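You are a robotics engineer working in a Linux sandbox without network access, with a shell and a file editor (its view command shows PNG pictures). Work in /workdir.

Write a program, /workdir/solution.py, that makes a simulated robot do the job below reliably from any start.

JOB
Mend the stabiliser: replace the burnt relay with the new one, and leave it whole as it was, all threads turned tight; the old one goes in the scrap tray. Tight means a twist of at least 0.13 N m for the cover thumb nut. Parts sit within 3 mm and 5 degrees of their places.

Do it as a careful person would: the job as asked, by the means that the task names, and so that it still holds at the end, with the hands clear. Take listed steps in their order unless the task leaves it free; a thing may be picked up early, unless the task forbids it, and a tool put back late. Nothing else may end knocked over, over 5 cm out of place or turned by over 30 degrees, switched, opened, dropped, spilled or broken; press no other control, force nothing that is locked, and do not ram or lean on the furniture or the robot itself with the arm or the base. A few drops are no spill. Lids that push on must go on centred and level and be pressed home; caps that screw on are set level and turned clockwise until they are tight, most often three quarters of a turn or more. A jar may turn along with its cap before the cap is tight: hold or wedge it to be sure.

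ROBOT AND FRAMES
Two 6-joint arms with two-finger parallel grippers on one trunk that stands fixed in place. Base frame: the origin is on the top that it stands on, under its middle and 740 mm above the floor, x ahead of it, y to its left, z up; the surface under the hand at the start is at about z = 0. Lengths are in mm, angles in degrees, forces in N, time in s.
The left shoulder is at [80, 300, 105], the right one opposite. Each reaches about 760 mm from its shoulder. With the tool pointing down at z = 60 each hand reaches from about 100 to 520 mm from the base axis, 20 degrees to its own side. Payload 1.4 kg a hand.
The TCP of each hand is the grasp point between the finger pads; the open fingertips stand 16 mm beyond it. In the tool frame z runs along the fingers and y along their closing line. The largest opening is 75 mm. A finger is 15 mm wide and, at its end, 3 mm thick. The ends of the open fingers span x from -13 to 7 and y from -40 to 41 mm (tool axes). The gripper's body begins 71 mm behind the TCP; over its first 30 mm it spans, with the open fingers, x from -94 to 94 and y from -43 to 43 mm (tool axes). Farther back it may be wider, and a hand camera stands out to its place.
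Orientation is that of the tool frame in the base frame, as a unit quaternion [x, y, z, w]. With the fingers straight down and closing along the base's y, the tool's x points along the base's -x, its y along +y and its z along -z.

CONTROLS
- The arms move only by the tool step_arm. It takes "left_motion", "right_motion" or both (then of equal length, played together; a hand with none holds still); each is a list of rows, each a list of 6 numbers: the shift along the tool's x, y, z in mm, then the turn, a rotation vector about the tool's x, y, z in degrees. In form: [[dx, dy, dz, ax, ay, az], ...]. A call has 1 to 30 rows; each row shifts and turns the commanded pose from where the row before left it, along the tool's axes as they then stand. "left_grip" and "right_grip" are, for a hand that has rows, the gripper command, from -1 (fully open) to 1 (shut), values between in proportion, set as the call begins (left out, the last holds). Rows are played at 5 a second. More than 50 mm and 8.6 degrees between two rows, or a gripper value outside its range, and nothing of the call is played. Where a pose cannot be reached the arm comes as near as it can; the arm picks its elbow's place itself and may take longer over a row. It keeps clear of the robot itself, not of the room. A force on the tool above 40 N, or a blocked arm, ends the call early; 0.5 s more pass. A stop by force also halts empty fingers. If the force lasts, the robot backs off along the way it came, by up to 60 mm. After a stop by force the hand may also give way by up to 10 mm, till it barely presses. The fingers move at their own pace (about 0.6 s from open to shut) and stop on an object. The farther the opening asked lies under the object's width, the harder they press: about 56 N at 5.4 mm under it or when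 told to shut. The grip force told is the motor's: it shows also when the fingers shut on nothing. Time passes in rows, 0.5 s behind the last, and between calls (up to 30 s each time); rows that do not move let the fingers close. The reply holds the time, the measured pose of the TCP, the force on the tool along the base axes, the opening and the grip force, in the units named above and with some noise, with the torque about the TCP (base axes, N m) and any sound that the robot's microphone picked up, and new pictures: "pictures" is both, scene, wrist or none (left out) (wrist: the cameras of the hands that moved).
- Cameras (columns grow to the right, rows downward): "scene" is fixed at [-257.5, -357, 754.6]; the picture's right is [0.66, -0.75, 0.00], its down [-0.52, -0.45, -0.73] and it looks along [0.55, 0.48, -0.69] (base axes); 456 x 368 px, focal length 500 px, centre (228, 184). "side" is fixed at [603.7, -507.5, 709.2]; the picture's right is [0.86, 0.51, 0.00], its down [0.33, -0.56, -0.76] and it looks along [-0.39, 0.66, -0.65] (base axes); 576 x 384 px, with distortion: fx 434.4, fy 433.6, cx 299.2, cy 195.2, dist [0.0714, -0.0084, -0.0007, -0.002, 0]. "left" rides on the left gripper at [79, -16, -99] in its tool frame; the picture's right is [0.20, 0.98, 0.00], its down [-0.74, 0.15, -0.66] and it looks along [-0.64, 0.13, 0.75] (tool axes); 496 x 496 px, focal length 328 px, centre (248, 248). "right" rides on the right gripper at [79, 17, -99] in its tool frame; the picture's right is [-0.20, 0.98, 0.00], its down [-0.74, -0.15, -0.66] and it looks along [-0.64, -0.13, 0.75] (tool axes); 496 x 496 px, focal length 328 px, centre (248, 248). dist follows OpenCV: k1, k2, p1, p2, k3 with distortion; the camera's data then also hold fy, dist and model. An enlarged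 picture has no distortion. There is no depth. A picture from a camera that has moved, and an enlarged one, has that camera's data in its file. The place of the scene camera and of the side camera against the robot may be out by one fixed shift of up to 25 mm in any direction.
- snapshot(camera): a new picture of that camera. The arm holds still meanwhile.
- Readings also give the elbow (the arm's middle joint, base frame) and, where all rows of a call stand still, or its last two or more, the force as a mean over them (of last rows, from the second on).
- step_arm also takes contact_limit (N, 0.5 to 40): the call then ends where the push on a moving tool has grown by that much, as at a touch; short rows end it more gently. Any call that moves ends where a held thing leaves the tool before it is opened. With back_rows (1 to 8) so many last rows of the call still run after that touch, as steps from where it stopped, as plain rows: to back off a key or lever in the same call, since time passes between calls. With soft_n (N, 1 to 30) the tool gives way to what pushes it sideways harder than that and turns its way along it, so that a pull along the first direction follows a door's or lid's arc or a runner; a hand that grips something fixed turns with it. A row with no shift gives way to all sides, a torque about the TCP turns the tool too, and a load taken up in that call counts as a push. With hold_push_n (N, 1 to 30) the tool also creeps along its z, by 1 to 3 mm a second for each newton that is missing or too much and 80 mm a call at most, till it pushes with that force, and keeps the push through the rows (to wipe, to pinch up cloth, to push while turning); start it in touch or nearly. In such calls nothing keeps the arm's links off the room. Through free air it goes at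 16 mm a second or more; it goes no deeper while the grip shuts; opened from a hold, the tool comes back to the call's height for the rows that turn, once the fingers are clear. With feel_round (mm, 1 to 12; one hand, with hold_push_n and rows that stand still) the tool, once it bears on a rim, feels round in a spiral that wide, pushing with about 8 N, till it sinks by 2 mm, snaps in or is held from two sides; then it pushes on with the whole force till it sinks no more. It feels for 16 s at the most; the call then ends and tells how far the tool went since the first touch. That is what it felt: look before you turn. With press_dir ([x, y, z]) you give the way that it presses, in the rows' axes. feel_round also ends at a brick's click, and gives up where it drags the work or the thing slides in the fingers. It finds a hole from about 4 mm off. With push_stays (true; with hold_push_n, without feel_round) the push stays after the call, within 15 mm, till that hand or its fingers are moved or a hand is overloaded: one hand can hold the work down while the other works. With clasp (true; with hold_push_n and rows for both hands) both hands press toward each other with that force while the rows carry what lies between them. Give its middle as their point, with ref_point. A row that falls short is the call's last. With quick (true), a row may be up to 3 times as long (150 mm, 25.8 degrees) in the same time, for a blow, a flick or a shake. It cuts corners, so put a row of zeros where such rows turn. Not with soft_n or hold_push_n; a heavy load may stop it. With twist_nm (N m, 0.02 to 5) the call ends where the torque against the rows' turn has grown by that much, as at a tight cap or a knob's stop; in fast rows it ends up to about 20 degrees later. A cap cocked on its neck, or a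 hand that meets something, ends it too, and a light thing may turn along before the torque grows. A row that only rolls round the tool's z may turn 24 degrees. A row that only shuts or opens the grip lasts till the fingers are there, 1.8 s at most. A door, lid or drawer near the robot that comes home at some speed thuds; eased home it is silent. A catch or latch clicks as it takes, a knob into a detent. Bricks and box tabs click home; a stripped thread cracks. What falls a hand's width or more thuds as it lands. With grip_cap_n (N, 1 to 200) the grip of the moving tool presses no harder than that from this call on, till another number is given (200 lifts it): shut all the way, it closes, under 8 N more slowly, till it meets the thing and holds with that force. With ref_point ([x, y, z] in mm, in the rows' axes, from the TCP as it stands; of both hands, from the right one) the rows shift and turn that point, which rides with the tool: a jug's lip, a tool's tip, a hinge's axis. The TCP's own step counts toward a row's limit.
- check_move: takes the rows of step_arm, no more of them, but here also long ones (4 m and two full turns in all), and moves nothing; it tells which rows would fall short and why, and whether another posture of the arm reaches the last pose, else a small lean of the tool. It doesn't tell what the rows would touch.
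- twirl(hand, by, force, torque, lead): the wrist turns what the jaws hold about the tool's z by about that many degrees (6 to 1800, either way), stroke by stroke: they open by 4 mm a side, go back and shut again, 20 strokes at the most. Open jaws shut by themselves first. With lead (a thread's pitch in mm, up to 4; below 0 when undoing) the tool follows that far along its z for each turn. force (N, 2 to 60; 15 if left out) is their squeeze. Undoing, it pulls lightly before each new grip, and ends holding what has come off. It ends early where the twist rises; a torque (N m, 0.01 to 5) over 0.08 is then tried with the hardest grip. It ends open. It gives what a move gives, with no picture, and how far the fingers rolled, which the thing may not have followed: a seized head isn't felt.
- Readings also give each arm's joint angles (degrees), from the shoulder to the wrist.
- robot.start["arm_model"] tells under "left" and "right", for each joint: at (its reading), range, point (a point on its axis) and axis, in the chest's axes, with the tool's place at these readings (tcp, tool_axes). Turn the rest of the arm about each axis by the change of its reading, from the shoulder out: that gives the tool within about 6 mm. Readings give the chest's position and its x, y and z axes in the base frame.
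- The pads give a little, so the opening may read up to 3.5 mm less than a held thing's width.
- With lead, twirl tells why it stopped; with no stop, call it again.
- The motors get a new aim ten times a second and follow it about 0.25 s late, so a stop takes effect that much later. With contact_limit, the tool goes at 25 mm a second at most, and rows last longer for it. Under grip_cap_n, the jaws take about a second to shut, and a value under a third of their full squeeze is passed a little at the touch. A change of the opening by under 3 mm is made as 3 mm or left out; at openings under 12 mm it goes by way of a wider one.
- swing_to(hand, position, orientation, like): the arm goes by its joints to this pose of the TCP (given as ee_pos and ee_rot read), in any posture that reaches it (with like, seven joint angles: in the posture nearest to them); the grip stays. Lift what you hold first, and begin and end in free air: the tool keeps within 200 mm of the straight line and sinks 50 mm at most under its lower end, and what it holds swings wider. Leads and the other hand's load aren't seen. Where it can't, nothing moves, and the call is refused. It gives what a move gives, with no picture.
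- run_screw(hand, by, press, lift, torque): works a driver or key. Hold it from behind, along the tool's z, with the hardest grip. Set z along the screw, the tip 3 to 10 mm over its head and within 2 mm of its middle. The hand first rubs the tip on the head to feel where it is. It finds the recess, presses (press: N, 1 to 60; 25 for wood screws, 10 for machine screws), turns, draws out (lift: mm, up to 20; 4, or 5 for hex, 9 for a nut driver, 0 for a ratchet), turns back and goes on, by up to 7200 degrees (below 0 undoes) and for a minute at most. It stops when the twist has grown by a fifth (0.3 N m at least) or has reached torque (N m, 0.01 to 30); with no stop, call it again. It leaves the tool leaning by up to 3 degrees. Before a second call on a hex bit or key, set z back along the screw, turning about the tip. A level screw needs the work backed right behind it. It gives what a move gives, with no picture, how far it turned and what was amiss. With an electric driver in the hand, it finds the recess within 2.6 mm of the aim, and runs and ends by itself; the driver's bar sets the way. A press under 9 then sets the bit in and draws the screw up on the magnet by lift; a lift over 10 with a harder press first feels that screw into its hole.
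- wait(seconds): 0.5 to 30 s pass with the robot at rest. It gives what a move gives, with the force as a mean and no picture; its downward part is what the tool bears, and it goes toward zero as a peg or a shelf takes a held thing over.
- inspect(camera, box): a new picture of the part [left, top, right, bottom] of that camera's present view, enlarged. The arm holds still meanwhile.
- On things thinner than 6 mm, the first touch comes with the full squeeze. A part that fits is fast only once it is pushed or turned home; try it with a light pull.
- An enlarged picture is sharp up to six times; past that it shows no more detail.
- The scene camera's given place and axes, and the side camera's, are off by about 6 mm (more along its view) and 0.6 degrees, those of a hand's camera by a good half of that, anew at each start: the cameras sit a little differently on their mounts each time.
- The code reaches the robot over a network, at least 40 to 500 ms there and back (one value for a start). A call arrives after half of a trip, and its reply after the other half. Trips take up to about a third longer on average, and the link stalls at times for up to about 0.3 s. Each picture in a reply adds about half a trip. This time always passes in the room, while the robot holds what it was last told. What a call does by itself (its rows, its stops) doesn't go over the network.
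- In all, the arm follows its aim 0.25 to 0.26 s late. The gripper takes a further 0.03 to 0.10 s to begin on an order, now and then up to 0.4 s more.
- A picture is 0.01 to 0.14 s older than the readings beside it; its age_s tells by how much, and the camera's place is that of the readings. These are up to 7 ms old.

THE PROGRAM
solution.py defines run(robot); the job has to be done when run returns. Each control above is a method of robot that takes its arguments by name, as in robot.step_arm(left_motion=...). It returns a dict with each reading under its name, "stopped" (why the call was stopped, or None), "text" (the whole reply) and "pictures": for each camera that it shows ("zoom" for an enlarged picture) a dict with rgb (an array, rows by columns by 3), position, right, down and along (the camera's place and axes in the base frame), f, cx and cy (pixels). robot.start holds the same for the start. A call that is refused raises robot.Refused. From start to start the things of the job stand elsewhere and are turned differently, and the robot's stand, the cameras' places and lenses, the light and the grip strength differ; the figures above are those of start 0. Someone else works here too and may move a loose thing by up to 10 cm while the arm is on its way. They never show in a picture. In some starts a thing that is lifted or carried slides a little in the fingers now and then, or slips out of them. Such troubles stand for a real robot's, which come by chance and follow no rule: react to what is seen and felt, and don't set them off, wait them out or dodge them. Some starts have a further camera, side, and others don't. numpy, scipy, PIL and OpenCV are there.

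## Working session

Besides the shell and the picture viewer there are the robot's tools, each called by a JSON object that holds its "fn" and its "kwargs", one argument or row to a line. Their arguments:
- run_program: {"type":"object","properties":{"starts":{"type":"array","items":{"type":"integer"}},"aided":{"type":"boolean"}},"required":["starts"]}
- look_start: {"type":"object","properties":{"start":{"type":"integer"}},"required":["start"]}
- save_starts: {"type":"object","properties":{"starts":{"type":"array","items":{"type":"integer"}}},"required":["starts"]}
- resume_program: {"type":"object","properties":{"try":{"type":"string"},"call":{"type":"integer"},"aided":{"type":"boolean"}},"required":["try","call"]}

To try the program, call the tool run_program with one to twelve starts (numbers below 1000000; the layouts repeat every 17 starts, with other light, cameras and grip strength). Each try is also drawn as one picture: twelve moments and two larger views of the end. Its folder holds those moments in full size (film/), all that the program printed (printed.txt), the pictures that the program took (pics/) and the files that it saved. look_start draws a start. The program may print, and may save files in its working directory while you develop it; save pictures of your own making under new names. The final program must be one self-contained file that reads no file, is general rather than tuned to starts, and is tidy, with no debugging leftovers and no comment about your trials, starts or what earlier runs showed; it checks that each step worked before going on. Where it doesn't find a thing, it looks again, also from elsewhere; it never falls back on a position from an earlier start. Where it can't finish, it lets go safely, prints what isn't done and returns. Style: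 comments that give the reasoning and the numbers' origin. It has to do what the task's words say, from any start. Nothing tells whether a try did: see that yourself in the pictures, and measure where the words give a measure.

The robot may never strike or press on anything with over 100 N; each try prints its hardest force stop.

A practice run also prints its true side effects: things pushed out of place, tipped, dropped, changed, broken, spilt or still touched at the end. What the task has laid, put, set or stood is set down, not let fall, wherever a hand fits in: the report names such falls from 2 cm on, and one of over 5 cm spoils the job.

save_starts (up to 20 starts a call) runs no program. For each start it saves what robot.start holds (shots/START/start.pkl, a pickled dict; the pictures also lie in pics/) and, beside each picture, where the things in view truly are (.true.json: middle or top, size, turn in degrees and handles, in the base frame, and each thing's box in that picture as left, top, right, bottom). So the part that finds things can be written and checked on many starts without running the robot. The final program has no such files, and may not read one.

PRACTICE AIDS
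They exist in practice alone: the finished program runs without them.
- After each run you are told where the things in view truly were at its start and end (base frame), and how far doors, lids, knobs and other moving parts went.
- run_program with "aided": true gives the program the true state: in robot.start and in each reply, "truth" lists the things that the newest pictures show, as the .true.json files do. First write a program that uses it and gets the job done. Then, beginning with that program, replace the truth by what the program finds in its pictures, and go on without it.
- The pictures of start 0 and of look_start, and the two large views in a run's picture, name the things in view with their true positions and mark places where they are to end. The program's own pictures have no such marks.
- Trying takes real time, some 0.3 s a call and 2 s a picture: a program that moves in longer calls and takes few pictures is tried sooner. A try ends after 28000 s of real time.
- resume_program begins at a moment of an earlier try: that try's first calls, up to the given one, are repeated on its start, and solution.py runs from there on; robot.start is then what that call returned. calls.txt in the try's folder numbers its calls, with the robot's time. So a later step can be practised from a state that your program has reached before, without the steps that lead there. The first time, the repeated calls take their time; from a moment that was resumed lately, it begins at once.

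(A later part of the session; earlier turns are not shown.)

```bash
        mm = 4 + size(name) / 7
        view = self.close_up(camera, name, guesses[0], mm)
        fits = [self.fit(view, name, T, [mm, mm, 0.5, 0.5, 0.5, 9]) for T in guesses]
        k = np.argmax([fit.merit for fit in fits])
        guess = settled(name, guesses[k], fits[k].T)
        return self.fit(view, name, guess, [3, 3, 0.5, 0.5, 0.5, 3]), guess

    def lookouts(self, near=None):
        """The fixed cameras, then the hands: around the place near, and then over the whole table.
        Until the tall things have been found, the hands only turn inward where they are parked."""
        yield from self.cameras
        if not self.surveyed:
            for arm in self.arms:
                self.park(arm, -30)
                yield arm
                self.park(arm)
            return
        targets = vector(*grid((330, 100), (230, 0, -230, 450, -450)))
        sides = [(-180, 180)] * len(targets)
        if near is not None:
            targets = [near * [1, 1, 0]] * 3 + sorted(targets, key=lambda p: norm(p - near))
            sides = [(-180, -60), (60, 180), (-60, 60)] + sides
        for target, side in zip(targets, sides):
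            arm = self.visit(self.room.top(target[None])[0] + 20 * EZ, (240, 380), (55, 88), side)
            if arm:
                yield arm

    def find(self, name):
        """Searches for a thing, from more and more places."""
        parts = ["chassis", *self.fitted] if name == self.outside() else [name]
        known = {part: self.room.things[part] for part in parts if part in self.room}
        for camera in self.lookouts(place(known[name][0]) if name in known else None):
            # Where the thing was must not hide it; but the arms still keep clear of that place.
            for part in known:
                self.room.take(part)
            for spot in self.likely_spots(camera.look(), name):
                fit, guess = self.identify(camera, name, spot)
                if fit.merit > 0.58:
                    T = settled(name, guess, fit.T)
                    if name == "cover" and name in known and T[:3, 0] @ known[name][0][:3, 0] < 0:
                        T = T @ spin(z=180)
                    self.put(name, T)
                    return
            self.room.things.update(known)
        raise Stuck(f"the {name} can't be found")

    def find_leaflet(self, views):
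        """Tries every place from which the leaflet would face the robot for light paper inside its
        border and darker things outside. 22 mm to either side allow for the cameras' errors."""
        x, y, yaw = grid(np.arange(240, 640, 14), np.arange(-420, 421, 14), np.arange(-48, 49, 6))
        poses = shift(x, y) @ spin(z=yaw) @ LEAFLET_LEAN
        border, score = leaflet_shape(None)[::5], np.zeros(len(poses))
        for view in views:
            light = np.log(ndimage.grey_closing(view.rgb.mean(2), 9) + 12)
            sides = []
            for way in (22, -22):
                uv = view.project(carry(poses, border[:, :3] + way * border[:, 6:9]))
                u, v = np.clip(uv, 0, [view.w - 1, view.h - 1]).astype(int).transpose(2, 0, 1)
                sides.append(np.where(view.shows(uv), light[v, u], np.nan))
            front = carry(inv(poses), place(view.T))[:, 2] > 0
            score += front * np.nansum(np.clip((sides[0] - sides[1] - 0.1) / 0.4, -1, 1), 1)
        return poses[score.argmax()]

    def put_leaflet(self, T, margin):
        """Both of its sides, which meet at the top."""
        width, height = LEAFLET
        board = [((-width / 2 - margin, 0, -30), (width / 2 + margin, height + margin, margin))]
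        top = pose(carry(T, height * EY))
        self.room.put("leaflet", T, board)
        self.room.put("leaflet's back", top @ spin(z=180) @ inv(top) @ T, board)

    # -- getting to know the room

    def calibrate_arms(self):
        """Shows each hand's camera the closed stabiliser from seven very different postures."""
        sights = []
        for arm in self.arms:
            visited, good, arm.doubt = [], 0, (8.0, 2.5)
            while good < 7:
                if len(visited) - good > 3:
                    raise Lost("cover", "doesn't show in its place")
                S = self.room["chassis"]
                postures = arm.viewpoints(place(S) + 110 * EZ, (170, 270) if good else (230, 330), (30, 88),
                                          skip=("chassis", *self.fitted))
                if not len(postures):
                    raise Stuck(f"the {arm.side} hand gets no sight of the stabiliser")
                if visited:
                    novelty = norm((postures[:, None] - visited) * [1, 1, 1, 1, 1, 0.6], axis=2).min(1)
                    postures = postures[np.argsort(-novelty)[len(postures) // 8:]]
                arm.go(postures[0])
                arm.rest(1)
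                visited.append(arm.q)
                view, mm = arm.look(), 1 if sights else 15
                fit = self.fit(view, "cover", S, [mm, mm, 0, 0, 0, 1 if sights else 3])
                if fit.merit > 0.6:
                    sights.append((arm, view, fit))
                    S, misses = calibrate(sights, S)
                    self.put("chassis", S)
                    arm.doubt, good = (4.0, 1.0), good + 1
            arm.doubt = (1.0, 0.25)
            self.park(arm)
        if np.median(misses) > 1.5:
            raise Lost("cover", "moved while it was being measured")

    def survey(self):
        """Finds the tall things roughly, and then sets all cameras right by the stabiliser."""
        # No loose thing is higher than a lying relay.
        self.room.table = 35.0
        for arm in self.arms:
            for height in (150, 120, 180):
                arm.move(arm.facing(arm.base + [200, arm.mirror * 60, height]), tries=1)
                if arm.find_mount():
                    break
            self.park(arm)
        self.find("cover")
        leaflet = self.find_leaflet([camera.look() for camera in self.lookouts()])
        self.put_leaflet(leaflet, 35)
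        self.calibrate_arms()
        S = self.room["chassis"]
        for camera in self.cameras:
            fit = self.fit(self.close_up(camera, "cover", S, 5), "cover", S, np.zeros(6))
            if fit.merit > 0.6:
                camera.error, camera.doubt = S @ inv(fit.T) @ camera.error, (2.0, 0.2)
        views = [camera.look() for camera in self.lookouts()]
        fit = fit_edges(views, leaflet_shape, leaflet, seen_from(views[0], leaflet, 1, 0.1, [15, 15, 0, 0, 0, 4]))
        if fit.merit > 0.3:
            self.put_leaflet(fit.T, 6)
        self.surveyed = True

    def find_parts(self):
        for name in ("holder", "tray", "new relay"):
            if name not in self.room:
                self.find(name)
        self.room.table = 0.0
E
cat > src/h_hands.py <<'E'


# ---------------------------------------------------------------- handling

def relay_grasps():
    """A relay is taken by either pair of faces, from its top or at any slant. Best is a grasp whose
    TCP is 5 mm short of the axis, 29 mm up the case: the fingertips then stay off the table when it
    lies. The others are for cramped places, and cost a fee."""
    yaw, slant, kind = grid(range(0, 360, 90), range(-130, 131, 10), range(4))
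    height, short, fee = np.array([(29, 5, 0), (16, 5, 2), (26, 13, 2), (26, 22, 4)], float)[kind.astype(int)].T
    return tool_pose(vector(z=height), yaw, slant) @ shift(z=-short), fee


# Grasps are poses of the tool in the thing's own axes. A nut is taken with the fingertips 3 mm
# over its underside. The wrist can't point straight down at the height to which the cover has to
# be lifted, so its handle is taken at a slant.
GRASPS = {"cover": (tool_pose(146 * EZ, *grid((-90, 90), range(0, 51, 5))), 0),
          **dict.fromkeys(NUTS, (tool_pose(19 * EZ, np.arange(0, 360, 15)), 0)),
          **dict.fromkeys(("new relay", "burnt relay"), relay_grasps())}
# Heights of a part over its place: where it is clear of everything, where it first meets what it
# fits into, and below which it must have gone in.
HEIGHTS = {"cover": (125, 27, 3), **dict.fromkeys(NUTS, (32, 11, 8)),
           **dict.fromkeys(("new relay", "burnt relay"), (50, 14, 8.5))}
# Where a part doesn't go in, it is aimed again, and then around that aim.
SEARCH = np.vstack([np.zeros((2, 3)), 1.5 * bearing(np.array([0, 180, 90, 270])), 3 * bearing(np.arange(45, 360, 90))])


class Hands(Eyes):
    """Picks things up, sets them down and puts them into each other."""

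    def hold(self, arm, name, grasp):
        arm.held, arm.grasp = name, grasp
        arm.load = carry_balls(inv(grasp), balls_of(BOXES[name], 25 if name == "cover" else 8))
        self.room.take(name)

    def shut(self, arm, name, squeeze=200):
        arm.rest(3, grip=0, grip_cap_n=squeeze)
        if abs(arm.opening - GRIPS[name][0]) > 3:
            raise Lost(name, f"isn't between the jaws, which read {arm.opening:.0f} mm")

    def let_go(self, arm):
        name = arm.held
        self.room.put(name, self.home(name) if name in self.fitted else arm.T @ inv(arm.grasp))
        arm.empty()
        arm.rest(3, grip=GRIPS[name][1])

    def check_hold(self, arm):
        """Finds how the thing sits in the fingers now. The pads fix its middle and its faces, but
        it can slide and turn between them."""
        name = arm.held
        view = self.close_up(arm, name, arm.T @ inv(arm.grasp), 3)
        A = np.kron(np.eye(2), arm.grasp[:3, :3])
        A[:3, 3:] = np.cross(place(arm.grasp), A[:3, :3].T).T * np.pi / 180
        fits = [fit_edges([view], SHAPES[name], view.tool @ inv(arm.grasp), A @ np.diag(np.square(slide)) @ A.T)
                for slide in ([1.5, 0.6, 1.5, 0.7, 2, 0.7], [6, 0.6, 6, 0.7, 10, 0.7])]
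        fit = fits[1] if fits[1].merit > fits[0].merit + 0.1 else fits[0]
        if fit.merit > 0.45:
            self.hold(arm, name, inv(fit.T) @ view.tool)

    def pick(self, arm, name, grasp):
        """Comes down on the thing, looks at it from there and shuts the jaws on it."""
        self.park(self.other(arm))
        arm.rest(1, grip=GRIPS[name][1])
        arm.go(arm.nearest(shift(z=40) @ self.room[name] @ grasp))
        arm.rest(1)
        T = self.confirm(arm, name) @ grasp
        arm.move(shift(z=30) @ T, tries=1)
        arm.move(shift(z=13) @ T, tries=1)
        if arm.lower(T, 1.5, 6) > 4:
            raise Lost(name, "was in the fingers' way")
        T = self.confirm(arm, name, 1.0, 1.0) @ grasp
        self.shut(arm, name)
        # The jaws have centred it and squared it up.
        self.hold(arm, name, grasp @ screw(unscrew(inv(T) @ arm.T) * [1, 0, 1, 0, 1, 0]))

    def lift(self, arm, by=40.0):
        """Straight up; in short stages at first, which keep the hand from straying."""
        start = arm.T
        for z in [z for z in (8, 16, 26, 40, 60, 85) if z < by - 5] + [by]:
            arm.move(shift(z=z) @ start, tol=3, tries=2 if arm.held else 1, mm=10)

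    def carry_over(self, arm, goal, height):
        arm.go(arm.nearest(shift(z=height) @ goal @ arm.grasp), 0.7)
        arm.rest(1)
        self.check_hold(arm)

    def set_down(self, arm, goal):
        """Lowers what the hand holds to the pose goal until it rests, and lets go."""
        name = arm.held
        self.carry_over(arm, goal, 40)
        arm.move(shift(z=12) @ goal @ arm.grasp, tries=2)
        if arm.lower(goal @ arm.grasp, -5, 4, 3) > 8:
            raise Stuck(f"something is in the way of the {name}")
        self.let_go(arm)
        self.room.put(name, settled(name, goal, self.room[name]))
        self.lift(arm)

    def insert(self, arm, base, local):
        """Lowers what the hand holds into its place local on the thing base, and returns that
        pose as the hand's camera sees it."""
        name = arm.held
        clear, rim, inside = HEIGHTS[name]
        self.carry_over(arm, self.room[base] @ local, clear)
        goal = self.confirm(arm, base) @ local
        for offset in SEARCH:
            arm.move(shift(z=rim + 14) @ pose(offset) @ goal @ arm.grasp, mm=10)
            self.check_hold(arm)
            goal = self.confirm(arm, base, 1.0, 1.0) @ local
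            # The pins of a relay need up to 10 N.
            if arm.lower(pose(offset) @ goal @ arm.grasp, inside, 12, rim) <= inside:
                return goal
        raise Stuck(f"the {name} doesn't go in")

    # -- choosing grasps and places

    def costs(self, arm, name, places, grasps):
        """What speaks against each grasp of the thing at each of these places."""
        tools = places[:, None] @ grasps
        usable = (abs(tools[..., 2, 1]) < 0.3) & (tools[..., 2, 2] < -0.3)
        cost = np.full(usable.shape, np.inf)
        cost[usable] = arm.cost(tools[usable], GRIPS[name][1], (name,))
        return cost

    def rests(self, name, step):
        """Free places on the table for the thing, and how much each is in the way of other work."""
        stance = stances(name)[0]
        radius = norm(carry(stance, corners(*BOXES[name][0]))[:, :2], axis=1).max()
        x, y = grid(np.arange(100, 460, step), np.arange(-550, 551, step))
        space = self.room.gap(np.c_[x, y, np.full((len(x), 2), (20, radius))][:, None], (name, "table"))
        free = (space > 25) & (abs(y) + radius < 620)
        places = shift(x[free], y[free])[:, None] @ spin(z=np.arange(0, 360, 20)) @ stance
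        return places.reshape(-1, 4, 4), np.repeat(np.maximum(130 - space[free], 0) / 25, 18)

    def put_aside(self, arm):
        name = arm.held
        places, cost = self.rests(name, 50)
        cost = cost + self.costs(arm, name, places, arm.grasp[None])[:, 0]
        cost += norm(arm.solve(places @ arm.grasp)[0] - arm.q, axis=1) / 100
        if not np.isfinite(cost.min()):
            raise Stuck(f"there is no place for the {name}")
        self.set_down(arm, places[cost.argmin()])
        self.confirm(arm, name)

    def next_move(self, name, toll):
        """The arm and grasp that the thing is to be taken with, and where it then has to be set
        down to be taken anew (None if it needn't). toll(arm, grasps) tells what speaks against
        holding it so in the end. The plan is made backward from there: the new relay may be stood
        in its holder, twice if need be, and before that anything may be turned on the table."""
        grasps, fees = GRASPS[name]
        here = np.array([self.costs(arm, name, self.room[name][None], grasps)[0] for arm in self.arms])
        ahead = np.array([toll(arm, grasps) for arm in self.arms]) + fees
        stops = np.zeros(ahead.shape + (4, 4))
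        stands = self.room["holder"] @ STAND @ spin(z=np.arange(0, 360, 15))
        for places, cramped in [(stands, 0)] * 2 * (name == "new relay") + [self.rests(name, 100)]:
            if np.isfinite(here + ahead).any():
                break
            cost = np.full((len(places),) + ahead.shape, np.inf)
            for k, arm in enumerate(self.arms):
                wanted = np.isfinite(here[k]) | np.isfinite(ahead[k]) | (places is stands)
                cost[:, k, wanted] = self.costs(arm, name, places, grasps[wanted])
            through = cost + fees + ((cost + ahead).min((1, 2)) + cramped / 3 + 3)[:, None, None]
            better = through.min(0) < ahead
            stops[better], ahead[better] = places[through.argmin(0)[better]], through.min(0)[better]
        k, g = np.unravel_index((here + ahead).argmin(), here.shape)
        if not np.isfinite(here + ahead)[k, g]:
            raise Stuck(f"no hand can take the {name} to its place")
        return self.arms[k], grasps[g], stops[k, g] if stops[k, g].any() else None

    def fetch(self, name, toll):
        """Returns the arm that holds the thing, free of everything, in a grasp that toll allows."""
        for arm in self.arms:
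            if arm.held == name and np.isfinite(toll(arm, arm.grasp[None])[0]):
                return arm
            if arm.held:
                self.put_aside(arm)
        for _ in range(5):
            arm, grasp, stop = self.next_move(name, toll)
            self.pick(arm, name, grasp)
            height = HEIGHTS[name][0] if name in self.fitted else 40
            self.fitted.discard(name)
            self.lift(arm, height)
            if stop is None:
                return arm
            if name == "new relay" and stop[2, 2] > 0.9:
                self.stand_up(arm, inv(self.room["holder"]) @ stop)
            else:
                self.set_down(arm, stop)
            self.study(name, arm)
        raise Stuck(f"the {name} can't be got into the right grasp")

    def stand_up(self, arm, local):
        name, goal = arm.held, self.insert(arm, "holder", local)
        arm.lower(goal @ arm.grasp, -3, 4, 3)
        self.let_go(arm)
        self.room.put(name, settled(name, self.room["holder"] @ local, self.room[name]))
        self.lift(arm)

    def retreat(self):
        """Leaves all things at rest, and the hands empty and parked."""
        for arm in sorted(self.arms, key=lambda arm: not arm.held):
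            arm.ease()
            if arm.held in self.fitted:
                self.let_go(arm)
            elif not arm.held and arm.opening > 3:
                arm.rest(3, grip=max(arm.opening + 10, 38))
        for arm in self.arms:
            if arm.gap(arm.q) < 20:
                self.lift(arm, HEIGHTS[arm.held][0] if arm.held else 40)
        for arm in sorted(self.arms, key=lambda arm: bool(arm.held)):
            if arm.held:
                self.put_aside(arm)
            self.park(arm)
E
cat > src/k_job.py <<'E'


# ----------------------------------------------------------------- the job

class Job(Hands):
    """Each step can be begun again after retreat(), whatever came of the attempt before."""

    # -- the thumb nuts

    def nut_rolls(self, arm, name):
        """The widest range through which this hand can roll while it stands upright on the nut."""
        rolls, centre = np.arange(-112, 113, 4.0), place(self.home(name)) + 20 * EZ
        q = arm.nearest(arm.facing(centre, 0, rolls))
        T = arm.true_pose(q)
        free = arm.gap(q, GRIPS[name][1], ("cover", "chassis", *NUTS, "arms")) > 8
        runs, n = ndimage.label(free & (between(T[:, :3, 2], -EZ) < 4) & (norm(place(T) - centre, axis=1) < 1.5))
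        best = max((rolls[runs == k + 1] for k in range(n)), key=len, default=[0])
        return best[0], best[-1]

    def nut_toll(self, arm, name):
        low, high = self.nut_rolls(arm, name)
        return (224 - high + low + 0.2 * norm(place(self.home(name)) - arm.base)) / 40 if high - low > 60 else np.inf

    def stroke(self, arm, T, centre, by, rise=0.0):
        """Joint readings that turn the pose T clockwise about the upright through centre."""
        k = np.linspace(0, 1, int(abs(by) // 8) + 2)
        return arm.nearest(pose(centre + vector(z=k * rise)) @ spin(z=-k * by) @ pose(-centre) @ T)

    def regrip(self, arm, name, centre, roll, squeeze=200):
        """Opens the jaws, rolls the hand around the nut and takes it again."""
        arm.rest(2, grip=GRIPS[name][1])
        T, by = arm.facing(centre, 0, roll), roll - arm.angles(arm.T)[0][5]
        arm.follow(self.stroke(arm, T @ spin(z=-by), centre, by)[1:])
        arm.move(T, tol=0.8, tries=3)
        try:
            self.shut(arm, name, squeeze)
        except Lost:
            arm.rest(2, grip=GRIPS[name][1])
            self.confirm(arm, "cover")
            self.fitted.discard(name)
            raise
        return T

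    def undo(self, name):
        """The thread has a pitch of 1 mm and is about six turns long. The strokes are played as
        they are: steered by the readings, they would build up a side force on the stud."""
        if name not in self.fitted:
            return self.clear_away(name)
        arm = min(self.arms, key=lambda arm: self.nut_toll(arm, name))
        if not np.isfinite(self.nut_toll(arm, name)):
            raise Stuck(f"no hand can turn the {name}")
        low, high = self.nut_rolls(arm, name)
        roll, centre = np.clip(0, low, high), place(self.home(name)) + 20 * EZ
        self.park(self.other(arm))
        arm.rest(1, grip=GRIPS[name][1])
        arm.go(arm.nearest(arm.facing(centre + 28 * EZ, 0, roll)))
        for height in (22, 0):
            arm.rest(1)
            centre = carry(self.confirm(arm, "cover", 2, 1), STUDS[NUTS.index(name)] + (COVER_TOP + 20) * EZ)
            arm.move(arm.facing(centre + height * EZ, 0, roll), tol=1.0)
        for _ in range(9 * 360 // int(high - low)):
            T, rise = self.regrip(arm, name, centre, high), (high - low) / 360
            arm.trace(self.stroke(arm, T, centre, low - high, rise))
            centre, before = centre + rise * EZ, arm.T
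            # A nut that is still on its thread holds the hand back from a pull of 14 mm, or 7 N.
            arm.lean(14 * EZ)
            if arm.T[2, 3] > before[2, 3] + 3:
                self.fitted.discard(name)
                self.hold(arm, name, tool_pose(20 * EZ, 0))
                self.lift(arm, 20)
                return self.put_aside(arm)
            arm.lean(-14 * EZ)
        raise Stuck(f"the {name} doesn't come off")

    def clear_away(self, name):
        """Sets a thing on the table if it has fallen on something else."""
        if middle(name, self.room[name])[2] > size(name) + 10:
            self.put_aside(self.fetch(name, lambda arm, grasps: np.zeros(len(grasps))))

    def screw_on(self, name):
        if name in self.fitted:
            self.undo(name)
        arm = self.fetch(name, lambda arm, grasps: np.full(len(grasps), self.nut_toll(arm, name)))
        low, high = self.nut_rolls(arm, name)
        roll = np.clip(-60, low, high)
        upright = inv(self.room["cover"]) @ arm.facing(place(self.home(name)), 0, roll) @ inv(arm.grasp)
        goal = self.insert(arm, "cover", pose(place(upright * 0) + STUDS[NUTS.index(name)] + COVER_TOP * EZ)
                           @ spin(z=heading(upright[:3, 0])))
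        self.fitted.add(name)
        centre = place(goal) + 20 * EZ
        arm.trace(self.stroke(arm, arm.T, centre, high - roll, -3))
        arm.empty()
        self.room.put(name, self.home(name))
        # A grip of 30 N slips at about 0.2 N m, which spares the thread when the stop comes late.
        turned, friction = high - roll, []
        while True:
            if turned > 9 * 360:
                raise Stuck(f"the {name} doesn't take its thread")
            T = self.regrip(arm, name, centre + max(4 - turned / 360, 0) * EZ, low, 30)
            stopped = arm.trace(self.stroke(arm, T, centre, high - low, -2), twist_nm=0.12)
            turned += arm.angles(arm.T)[0][5] - low
            if not stopped:
                friction.append(arm.torque[2])
            elif turned > 3 * 360 and self.tighten(arm, name, centre, np.clip(0, low, high), np.median(friction)):
                break
        arm.rest(2, grip=GRIPS[name][1])
        self.lift(arm, 30)
        cover = self.confirm(arm, "cover")
        seat = cover @ pose(STUDS[NUTS.index(name)] + COVER_TOP * EZ)
        fit = self.fit(self.close_up(arm, name, seat, 3), name, seat, [0.5, 0.5, 3, 1, 1, 0])
        if fit.merit > 0.5 and fit.T[2, 3] > seat[2, 3] + 2:
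            raise Stuck(f"the {name} is tight before it is down")
        self.park(arm)

    def tighten(self, arm, name, centre, roll, friction):
        """Twists by 0.25 N m more than the free nut took, which is about twice what is asked.
        A step of 4 degrees adds about 0.06 N m."""
        self.regrip(arm, name, centre, roll)
        for _ in range(12):
            arm.lean((0, 0, 0), -4 * EZ)
            if arm.torque[2] > friction + 0.25:
                return True
        return False

    # -- the cover

    def cover_toll(self, arm, grasps):
        """The cover catches on the studs unless it stays level all the way up."""
        home = self.home("cover")
        level = arm.solve(shift(z=HEIGHTS["cover"][0]) @ home @ grasps)[1] > 3
        cost = self.costs(arm, "cover", home[None], grasps)[0] + (between(grasps[:, :3, 2], -EZ) / 45) ** 2
        return np.where(level, cost, np.inf)

    def take_cover_off(self):
        if "cover" in self.fitted:
            self.put_aside(self.fetch("cover", self.cover_toll))

    def look_inside(self):
        """Closed, the stabiliser looks the same from both sides; now it shows which is which.
        The new relay's key has to face as the burnt one's does."""
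        before = self.room["chassis"]
        try:
            self.study("chassis")
        finally:
            if self.room["chassis"][:3, 0] @ before[:3, 0] < 0:
                self.places.update({name: spin(z=180) @ self.places[name] for name in ("cover", *NUTS)})
        self.study("burnt relay")
        quarters = np.round(heading((inv(self.room["chassis"]) @ self.room["burnt relay"])[:3, 0]) / 90)
        self.places["new relay"] = self.places["burnt relay"] = SEAT @ spin(z=90 * quarters)

    def put_cover_on(self):
        if "cover" in self.fitted:
            self.take_cover_off()
        # The hand's camera won't see past the cover, so it has its look at the chassis first.
        self.study("chassis", self.next_move("cover", self.cover_toll)[0])
        arm = self.fetch("cover", self.cover_toll)
        goal = self.insert(arm, "chassis", self.places["cover"])
        self.fitted.add("cover")
        arm.lower(goal @ arm.grasp, -4, 5, 3)
        self.let_go(arm)
        self.lift(arm)
        self.study("cover", arm)

    # -- the relays

    def tray_poses(self):
        """Poses in which the burnt relay leans on the tray's floor, so that it comes to lie in the
        middle when let go, and how far it sinks then. It is 66 mm long."""
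        yaw, slant, face = grid(range(0, 360, 15), range(30, 91, 15), range(0, 360, 90))
        T = spin(z=yaw) @ shift(-33) @ spin(y=slant) @ spin(z=face) @ shift(z=-PIN_TIP)
        lowest = carry(T, np.vstack([corners(*box) for box in RELAY_BOXES]))[..., 2].min(-1)
        T = self.room["tray"] @ shift(z=4 - lowest) @ T
        return T, carry(T, RELAY_MIDDLE * EZ)[:, 2] - 21.5

    def tray_costs(self, arm, grasps):
        T, fall = self.tray_poses()
        return self.costs(arm, "burnt relay", T, grasps) + fall[:, None] / 8

    def hold_down_pose(self, arm, others):
        """Where the shut fingers can press on the transformer, as near to the socket as the
        balls of the other arm allow."""
        x, y, yaw, tilt, roll = rng.uniform([2, 0, -35, 15, -100], [14, 50, 35, 60, 100], (4000, 5)).T
        tip = carry(self.room["chassis"], vector(x, y, CORE_BOX[1][2] + 7))
        T = tool_pose(tip, heading(tip - arm.base) + yaw, tilt, roll) @ shift(z=-16)
        cost = arm.cost(T, 0) + y / 20 + (tilt / 50) ** 2
        order = np.argsort(cost)[:np.isfinite(cost).sum()]
        for part in np.array_split(order, 10):
            free = ball_gap(np.concatenate(arm.balls(arm.solve(T[part])[0], 0), -2), others) > 22
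            if free.any():
                return T[part[free][0]], cost[part[free][0]]
        return None, np.inf

    def socket_toll(self, arm, grasps):
        """A relay is pulled and pushed only in a deep grasp from near its top."""
        seat, slant = self.home("new relay"), between(grasps[:, :3, 2], -EZ)
        firm = (slant < 42) & (norm(place(grasps) - 33 * EZ, axis=1) < 4.5)
        firm &= arm.solve(shift(z=HEIGHTS["new relay"][0] + 15) @ seat @ grasps)[1] > 0
        name = "burnt relay" if "burnt relay" in self.fitted else "new relay"
        return np.where(firm, self.costs(arm, name, seat[None], grasps)[0] + (slant / 35) ** 2, np.inf)

    def plan_pull(self):
        seat, grasps, plans = self.home("burnt relay"), GRASPS["burnt relay"][0], []
        for arm in self.arms:
            cost = self.socket_toll(arm, grasps)
            for g in np.argsort(cost)[:min(5, np.isfinite(cost).sum())]:
                swept = np.concatenate(arm.balls(arm.solve(shift(z=[0, 35, 70]) @ seat @ grasps[g])[0], 50), -2)
                press, more = self.hold_down_pose(self.other(arm), swept.reshape(-1, 4))
                plans.append((cost[g] + more + min(self.tray_costs(arm, grasps[g, None]).min(), 8), arm, grasps[g], press))
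        cost, *plan = min(plans, key=lambda plan: plan[0], default=(np.inf,))
        if not np.isfinite(cost):
            raise Stuck("no hand reaches the burnt relay")
        return plan

    def pull(self):
        """The socket holds the relay with more than the 18 N that tip the stabiliser, so one hand
        holds that down while the other pulls."""
        if "burnt relay" not in self.fitted:
            return
        arm, grasp, press = self.plan_pull()
        helper = self.other(arm)
        self.pick(arm, "burnt relay", grasp)
        helper.rest(1, grip=0)
        helper.go(helper.nearest(shift(z=20) @ press))
        helper.move(press)
        start = arm.T
        for n in range(30):
            pull = -arm.force[2]
            wanted = np.clip(pull + 3, 15, 32)
            for _ in range(12):
                if helper.force[2] < wanted - 1.5:
                    helper.bear(wanted + 1, press)
            # A twist on the plug jams its pins, so the hand turns the way the twist pushes it; at
            # the most that the arm may pull, it rocks the plug instead.
            rock = 3 * bearing(90 * n + 45) * (pull > 32)
            arm.lean(EZ * np.clip(1.5 * (35 - pull), 0, 9 if pull < 12 else 5), np.clip(6 * arm.torque, -2, 2) + rock)
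            if arm.T[2, 3] > start[2, 3] + 14 and arm.force[2] > -10:
                break
        else:
            raise Stuck("the burnt relay doesn't come out")
        self.fitted.discard("burnt relay")
        helper.ease()
        self.lift(helper, 30)
        arm.move(shift(z=HEIGHTS["burnt relay"][0]) @ start, tries=2)
        self.park(helper)

    def scrap(self):
        name = "burnt relay"
        arm = self.fetch(name, lambda arm, grasps: self.tray_costs(arm, grasps).min(0))
        self.carry_over(arm, self.tray_poses()[0][self.tray_costs(arm, arm.grasp[None]).argmin()], 60)
        self.confirm(arm, "tray", 5, 5)
        self.set_down(arm, self.tray_poses()[0][self.tray_costs(arm, arm.grasp[None]).argmin()])
        self.check_tray(arm)

    def check_tray(self, first=None):
        """The burnt relay is dark where the tray is bright red, and covers a fifth of it."""
        tray = self.room["tray"]
        camera = self.visit(place(tray) + 30 * EZ, (170, 260), (60, 88), skip=("burnt relay",), first=first) or self.cameras[0]
        points = carry(self.confirm(camera, "tray", 5, 5), vector(*grid(range(-40, 41, 3), range(-50, 51, 3)), 21))
        view = self.close_up(camera, "tray", tray, 5)
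        uv = view.project(points)
        red = view.colour(uv[view.shows(uv)])[:, 0]
        if (red < 0.5 * np.percentile(red, 75)).mean() < 0.1:
            raise Lost("burnt relay", "isn't in the tray")

    def plug(self):
        name = "new relay"
        if name in self.fitted:
            arm = min(self.arms, key=lambda arm: self.socket_toll(arm, GRASPS[name][0]).min())
            self.pick(arm, name, GRASPS[name][0][self.socket_toll(arm, GRASPS[name][0]).argmin()])
            goal = self.confirm(arm, "chassis") @ self.places[name]
        else:
            self.study(name)
            arm = self.fetch(name, self.socket_toll)
            goal = self.insert(arm, "chassis", self.places[name])
            self.fitted.add(name)
        upright = pose(place(arm.T), goal @ arm.grasp)
        arm.sounds.clear()
        for _ in range(25):
            if arm.bear(38, upright) or "snap" in arm.sounds:
                break
        arm.ease()
        height = (arm.T @ inv(arm.grasp))[2, 3] - goal[2, 3]
        self.let_go(arm)
        self.lift(arm)
        if "snap" not in arm.sounds and height > 1.2:
            raise Stuck("the new relay doesn't snap home")
        self.confirm(arm, name, 1, 1)

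    # -- the whole

    def steps(self):
        return [("survey the table", self.survey), ("find the parts", self.find_parts),
                *((f"undo the {nut}", lambda nut=nut: self.undo(nut)) for nut in NUTS),
                ("take the cover off", self.take_cover_off), ("look inside", self.look_inside),
                ("pull the burnt relay", self.pull), ("put it in the scrap tray", self.scrap),
                ("plug the new relay in", self.plug), ("put the cover on", self.put_cover_on),
                *((f"tighten the {nut}", lambda nut=nut: self.screw_on(nut)) for nut in NUTS),
                ("clear the hands", self.retreat)]

    def recover(self, trouble):
        self.retreat()
        if isinstance(trouble, Lost) and self.surveyed:
            name = self.outside() if trouble.name in ("chassis", *self.fitted) else trouble.name
            self.find(name)
            self.study(name)

    def attempt(self, step, tries=6):
        trouble = None
        for _ in range(tries):
            try:
                if trouble:
                    self.recover(trouble)
                return step()
            except Stuck as error:
                trouble = error
                print(f"Trouble: {trouble}.")
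        raise trouble


def run(robot):
    job = Job(robot)
    steps = job.steps()
    for k, (_, step) in enumerate(steps):
        try:
            job.attempt(step)
        except Stuck:
            print("Not done:", ", ".join(words for words, _ in steps[k:]) + ".")
            job.retreat()
            return
    print("Done.")
E
cat > src/z_dbg.py <<'E'

import pickle,time,sys,traceback
np.set_printoptions(precision=1,suppress=True,linewidth=190)
LOG=[];VERB=2;RESUME=None;STOP=None;CALLS=[0];LAST={};TRUTH={}
class Proxy:
    def __init__(s,robot,start=None):s.r=robot;s.start=start or robot.start;s.Refused=robot.Refused
    def __getattr__(s,k):
        f=getattr(s.r,k)
        def g(**kw):
            r=f(**kw);CALLS[0]+=1;LAST.update({k:r[k] for k in r if k!='pictures'})
            for t in r.get('truth',[]):
                if 'centre' in t:TRUTH[t['name']+(str(int(t['centre'][1]>TRUTH.get('voltage stabiliser',{'centre':[0,0]})['centre'][1])) if 'nut' in t['name'] else '')]=dict(t,t=r.get('t',LAST.get('t')))
            if k=='step_arm' and (r.get('stopped') or r.get('heard')):print('   !',r['t'],(r.get('stopped') or '')[:120],r.get('heard') or '',stack())
            return r
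        return g
def stack():
    f=sys._getframe(1);o=[]
    while f:
        if f.f_code.co_filename==stack.__code__.co_filename and f.f_code.co_name not in('g','stack','w','run','attempt','<lambda>','<listcomp>','fit_edges','fit','play','trace','follow'):o.append(f.f_code.co_name)
        f=f.f_back
    return '/'.join(o[::-1])
def keep(tag,v,**k):
    LOG.append(dict(tag=tag,jpg=cv2.imencode('.png',np.uint8(np.clip(v.rgb+.5,0,255)))[1] if not LOG or LOG[-1].get('id')!=id(v) else None,id=id(v),f=v.f,c=v.c,T=v.T,hidden=np.packbits(v.hidden),tool=getattr(v,'tool',None),t=LAST.get('t'),**k));HOLD[:]=[v]
HOLD=[]
def dump(): pickle.dump(LOG,open('log.pkl','wb'))
_fit=fit_edges
def fit_edges(views,shape,T,spread,search=True):
    f=_fit(views,shape,T,spread,search);fr=sys._getframe(1);name=''
    while fr and not name:name=fr.f_locals.get('name','');fr=fr.f_back
    st=stack()
    for v in views:keep(st+':'+str(name),v,fit=f.T,guess=T,spread=spread,quality=f.quality,count=f.count,edges=shape(carry(inv(f.T),place(v.T))).astype(np.float32))
    if VERB>2 or VERB>1 and 'identify' not in st and 'calibrate' not in st:print(f'   [{len(LOG)-1}]',st[-48:],name,round(f.quality,2),f.count,unscrew(inv(T)@f.T))
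    return f
def wrap_method(cls,name,after):
    f=getattr(cls,name)
    def w(self,*a,**k):
        r=f(self,*a,**k);after(self,r,*a,**k);return r
    setattr(cls,name,w)
TN={'new relay':'new relay','burnt relay':'burnt relay','holder':'relay holder','tray':'scrap tray','cover':'stabiliser cover','chassis':'voltage stabiliser'}
def tr(n):
    t=TRUTH.get(TN.get(n,n));return (t['centre'],t['yaw'],t['tilt']) if t else ''
wrap_method(Eyes,'find',lambda s,r,n:print('  found',n,LAST['t'],middle(n,s.room[n]),round(float(heading(s.room[n][:3,2 if abs(s.room[n][2,2])<.5 else 0]))),'truth',tr(n)))
wrap_method(Eyes,'identify',lambda s,r,c,n,spot:VERB>1 and print(f'   [{len(LOG)-1}] identify',getattr(c,'name',None) or c.side,n,spot,round(r[0].merit,2),r[0].count))
wrap_method(Eyes,'put_leaflet',lambda s,r,T,m:print('  leaflet',carry(T,[0,141,0])[:2]+48*T[[1,0],0]*[-1,1]*-1,round(float(heading(T[:3,0]))),'truth',tr('leaflet')))
wrap_method(Eyes,'calibrate_arms',lambda s,r:print('  S',unscrew(s.room['chassis']),tr('chassis'),*[a.errors for a in s.arms],*[place(inv(a.given_mount)@a.mount) for a in s.arms]))
wrap_method(Arm,'lower',lambda s,r,T,*a:VERB>1 and print('   lower',stack()[-30:],a,unscrew(T@inv(s.T))[3:],place(s.T)-place(T),s.force))
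def gs(g):return f'b{between(g[:3,2],-EZ):.0f} {place(g)}'
wrap_method(Hands,'next_move',lambda s,r,n,t:print('  move',n,r[0].side,gs(r[1]),None if r[2] is None else place(r[2])))
wrap_method(Hands,'set_down',lambda s,r,a,g:print('  set down',place(g),round(float(between(g[:3,2],EZ)))))
wrap_method(Job,'plan_pull',lambda s,r:print('  pull',r[0].side,gs(r[1]),place(r[2]),between(r[2][:3,2],-EZ).round()))
def _lean(s,r,way,twist=None):
    st=stack()
    if VERB>1 and ('pull' in st and s.held or 'plug' in st or 'tighten' in st or 'undo' in st and way[2]>0):print('   lean',st[-20:],s.side[0],place(s.T),s.force,s.torque*10,s.opening,[a.force[2] for a in s.room.arms if a is not s])
wrap_method(Arm,'lean',_lean)
def state(job):
    return dict(start=job.arms[0].robot.start,things=dict(job.room.things),table=job.room.table,calls=CALLS[0],rng=rng.bit_generator.state,
      arms=[{k:v for k,v in a.__dict__.items() if k in('errors','mount','load','held','grasp','doubt')} for a in job.arms],
      cams=[(c.error,c.doubt) for c in job.cameras],more={k:(v.copy() if hasattr(v,'copy') else v) for k,v in job.__dict__.items() if k not in('robot','room','arms','cameras')})
def restore(robot,st):
    j=Job(Proxy(robot,st['start']));j.room.things=st['things'];j.room.table=st['table'];CALLS[0]=st['calls'];rng.bit_generator.state=st['rng']
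    for a,d in zip(j.arms,st['arms']):a.__dict__.update(d);a.set_errors(a.errors);a.note(robot.start)
    for c,(e,d) in zip(j.cameras,st['cams']):c.error,c.doubt=e,d
    LAST['t']=robot.start['t'];j.__dict__.update(st['more']);return j
def run(robot):
    states={};k0=0;LAST['t']=0
    if RESUME:
        import glob
        k0=RESUME[1];job=restore(robot,pickle.load(open(glob.glob(f'/workdir/runs/{RESUME[0]}*/states.pkl')[0],'rb'))[k0])
    else:job=Job(Proxy(robot))
    steps=job.steps();t0=time.time()
    try:
        for k,(words,step) in list(enumerate(steps))[k0:STOP]:
            states[k]=state(job);print(f'== {k} {words} call {CALLS[0]} t {LAST["t"]} real {time.time()-t0:.0f}')
            try:job.attempt(step,TRIES)
            except Stuck:
                print('NOT DONE',words);traceback.print_exc(limit=-3,file=sys.stdout);job.retreat();return
        states[k+1]=state(job);print(f'== END call {CALLS[0]} t {LAST["t"]} real {time.time()-t0:.0f}')
    finally:dump();pickle.dump(states,open('states.pkl','wb'))
TRIES=3
E
cat > mk.sh <<'E'
#!/bin/bash
# mk.sh 'python settings' : debug build
cd /workdir; (cat src/[a-y]_*.py src/z_dbg.py; echo "$1") > solution.py; python3 -m py_compile solution.py
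E
python3 - <<'E'
s=open('/workdir/dev.py').read()
i=s.index('def asview')
s=s[:i]+'''def load(r):
    L=pickle.load(open(glob.glob(f'/workdir/runs/{r}*/log.pkl')[0],'rb'))
    for i,l in enumerate(L):
        if l['jpg'] is None:l['jpg']=L[i-1]['jpg']
    return L
def asview(l):
    v=View.__new__(View);v.rgb=cv2.imdecode(l['jpg'],1).astype(np.float32);v.h,v.w=v.rgb.shape[:2];v.f=l['f'];v.c=l['c'];v.T=l['T'].copy();v.tool=l['tool']
    v.hidden=np.unpackbits(l['hidden'])[:v.h*v.w].reshape(v.h,v.w).copy();return v
def shows(r,idx=None,cols=4,sc=.9,out='v/a.png'):
    L=load(r);ims=[];lab=[]
    for i in (idx or range(len(L))):
        l=L[i];ims.append(show(asview(l),[(lambda e:l['edges'].astype(float),l['fit'])] if 'fit' in l else []));lab.append(f"{i} {l['tag'][-50:]} {l.get('quality',0):.2f}")
    mont(ims,out,cols,sc,lab)
if __name__=='__main__' and len(sys.argv)>2: shows(sys.argv[1],[int(x) for x in sys.argv[2:]],min(4,len(sys.argv)-2),.8 if len(sys.argv)>5 else 1)
'''
open('/workdir/dev.py','w').write(s)
E
./mk.sh ''
```

```text
(no output)
```

{"fn": "run_program", "kwargs": {
  "starts": [0],
  "aided": true
}}

```text
start 0: the program ran to its end; ended at 1858 s after 960 calls; force stops 0; side effects: none; picture: runs/031_start0/film.png
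truly, at the start (base frame, mm): stabiliser cover middle [253.0, 10.0, 99.0], turned -90.0 degrees; new relay middle [359.0, 175.0, 18.0], turned 20.0 degrees; cover thumb nut middle [289.0, -62.0, 129.0], turned -90.0 degrees; cover thumb nut middle [217.0, 82.0, 129.0], turned -90.0 degrees; scrap top [238.0, -220.0, 4.0], turned -90.0 degrees; scrap tray middle [238.0, -220.0, 13.0], turned -90.0 degrees; relay holder middle [223.0, 210.0, 10.0], turned -90.0 degrees; leaflet middle [547.0, 65.0, 133.0], turned -99.0 degrees; voltage stabiliser middle [253.0, 10.0, 67.0], turned -90.0 degrees
truly, at the end (base frame, mm): stabiliser cover middle [253.0, 10.0, 99.0], turned -90.0 degrees; new relay middle [242.0, -36.0, 81.0], turned -90.0 degrees; cover thumb nut middle [289.0, -62.0, 128.0], turned -68.0 degrees; cover thumb nut middle [217.0, 82.0, 128.0], turned -92.0 degrees; burnt relay middle [237.0, -218.0, 22.0], turned 59.0 degrees; scrap top [238.0, -220.0, 4.0], turned -90.0 degrees; scrap tray middle [238.0, -220.0, 13.0], turned -90.0 degrees; relay holder middle [225.0, 211.0, 10.0], turned -90.0 degrees; voltage stabiliser middle [253.0, 10.0, 67.0], turned -90.0 degrees; leaflet middle [547.0, 65.0, 133.0], turned -99.0 degrees
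33 [-0.3 -0.2 -0.   0.   0.3  0. ]
   [222] screw_on/insert/carry_over/check_hold second nut 0.74 33 [-0.8  0.   0.6  0.4  1.7  0. ]
   [223] screw_on/insert/confirm cover 0.95 142 [ 0.1 -0.8 -0.8 -0.1  0.   0.1]
   [224] screw_on/insert/check_hold second nut 0.83 32 [-0.1  0.1  0.1 -0.  -0.1  0. ]
   [225] screw_on/insert/check_hold second nut 0.85 32 [-0.1  0.   0.1 -0.  -0.2  0. ]
   [226] screw_on/insert/confirm cover 0.98 125 [ 1.6 -0.8 -0.9 -0.1  0.  -0.2]
   lower screw_on/insert (8, 12, 11) [ 0.1 -0.3  0. ] [-0.4  0.4  6.4] [3.4 6.  3.9]
   ! 1785.6 stopped in row 25 (right hand): the torque grew by the amount asked; the commanded pose is now the measured one  screw_on
   lean rew_on/tighten/_lean r [288.9 -62.1 138.7] [2.4 0.2 0.7] [1.  1.9 2.5] 20.8 [np.float64(0.4)]
   lean rew_on/tighten/_lean r [289.  -62.1 138.9] [3.8 2.1 2.6] [0.8 2.4 2.8] 20.8 [np.float64(-0.3)]
   lean rew_on/tighten/_lean r [288.9 -62.1 138.9] [2.5 2.  3.2] [0.8 0.5 2.7] 20.8 [np.float64(0.5)]
   lean rew_on/tighten/_lean r [288.8 -62.3 139.1] [4.3 2.7 1.8] [0.2 1.1 2.8] 20.8 [np.float64(-0.1)]
   lean rew_on/tighten/_lean r [288.5 -62.1 139.1] [4.1 1.9 2.9] [0.9 0.7 2.4] 20.5 [np.float64(-0.4)]
   lean rew_on/tighten/_lean r [288.8 -61.9 139.1] [1.9 0.9 0.4] [1.3 0.1 1.4] 20.5 [np.float64(-1.3)]
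   lean rew_on/tighten/_lean r [288.8 -61.3 139. ] [2.6 2.  2.4] [ 0.6 -0.1  0.4] 19.8 [np.float64(0.1)]
   lean rew_on/tighten/_lean r [289.4 -60.9 139. ] [3.5 2.2 2.3] [1.7 1.8 0.7] 19.5 [np.float64(-0.3)]
   lean rew_on/tighten/_lean r [289.4 -61.3 139. ] [4.3 2.  3.2] [1.9 0.9 2.3] 19.5 [np.float64(0.7)]
   lean rew_on/tighten/_lean r [289.  -60.9 139.1] [3.5 1.7 2.8] [1.7 0.6 3. ] 19.5 [np.float64(0.0)]
   lean rew_on/tighten/_lean r [289.1 -61.2 139.1] [4.4 1.5 2.3] [ 2.7 -0.1  2.8] 19.5 [np.float64(-0.6)]
   lean rew_on/tighten/_lean r [288.5 -60.7 139.1] [5.  0.8 3. ] [3.5 0.8 3.1] 19.5 [np.float64(-0.6)]
   ! 1831.0 stopped in row 5 (right hand): the torque grew by the amount asked; the commanded pose is now the measured one  screw_on
   lean rew_on/tighten/_lean r [290.4 -61.6 140.8] [-0.2  1.1  2.4] [-0.3  1.1  3.2] 19.1 [np.float64(-0.3)]
   lean rew_on/tighten/_lean r [290.3 -61.9 140.9] [-2.7 -2.6 -0.6] [ 1.6 -0.1  5.6] 19.5 [np.float64(-0.1)]
   [227] screw_on/confirm cover 0.9 138 [-0.9 -1.2 -0.5 -0.1  0.1  0.1]
   [228] screw_on second nut 0.76 71 [ 0.6  0.1  0.   0.2  0.1 -0. ]
== 12 clear the hands call 958 t 1854.4 real 1927
== END call 960 t 1858.1 real 1929
```

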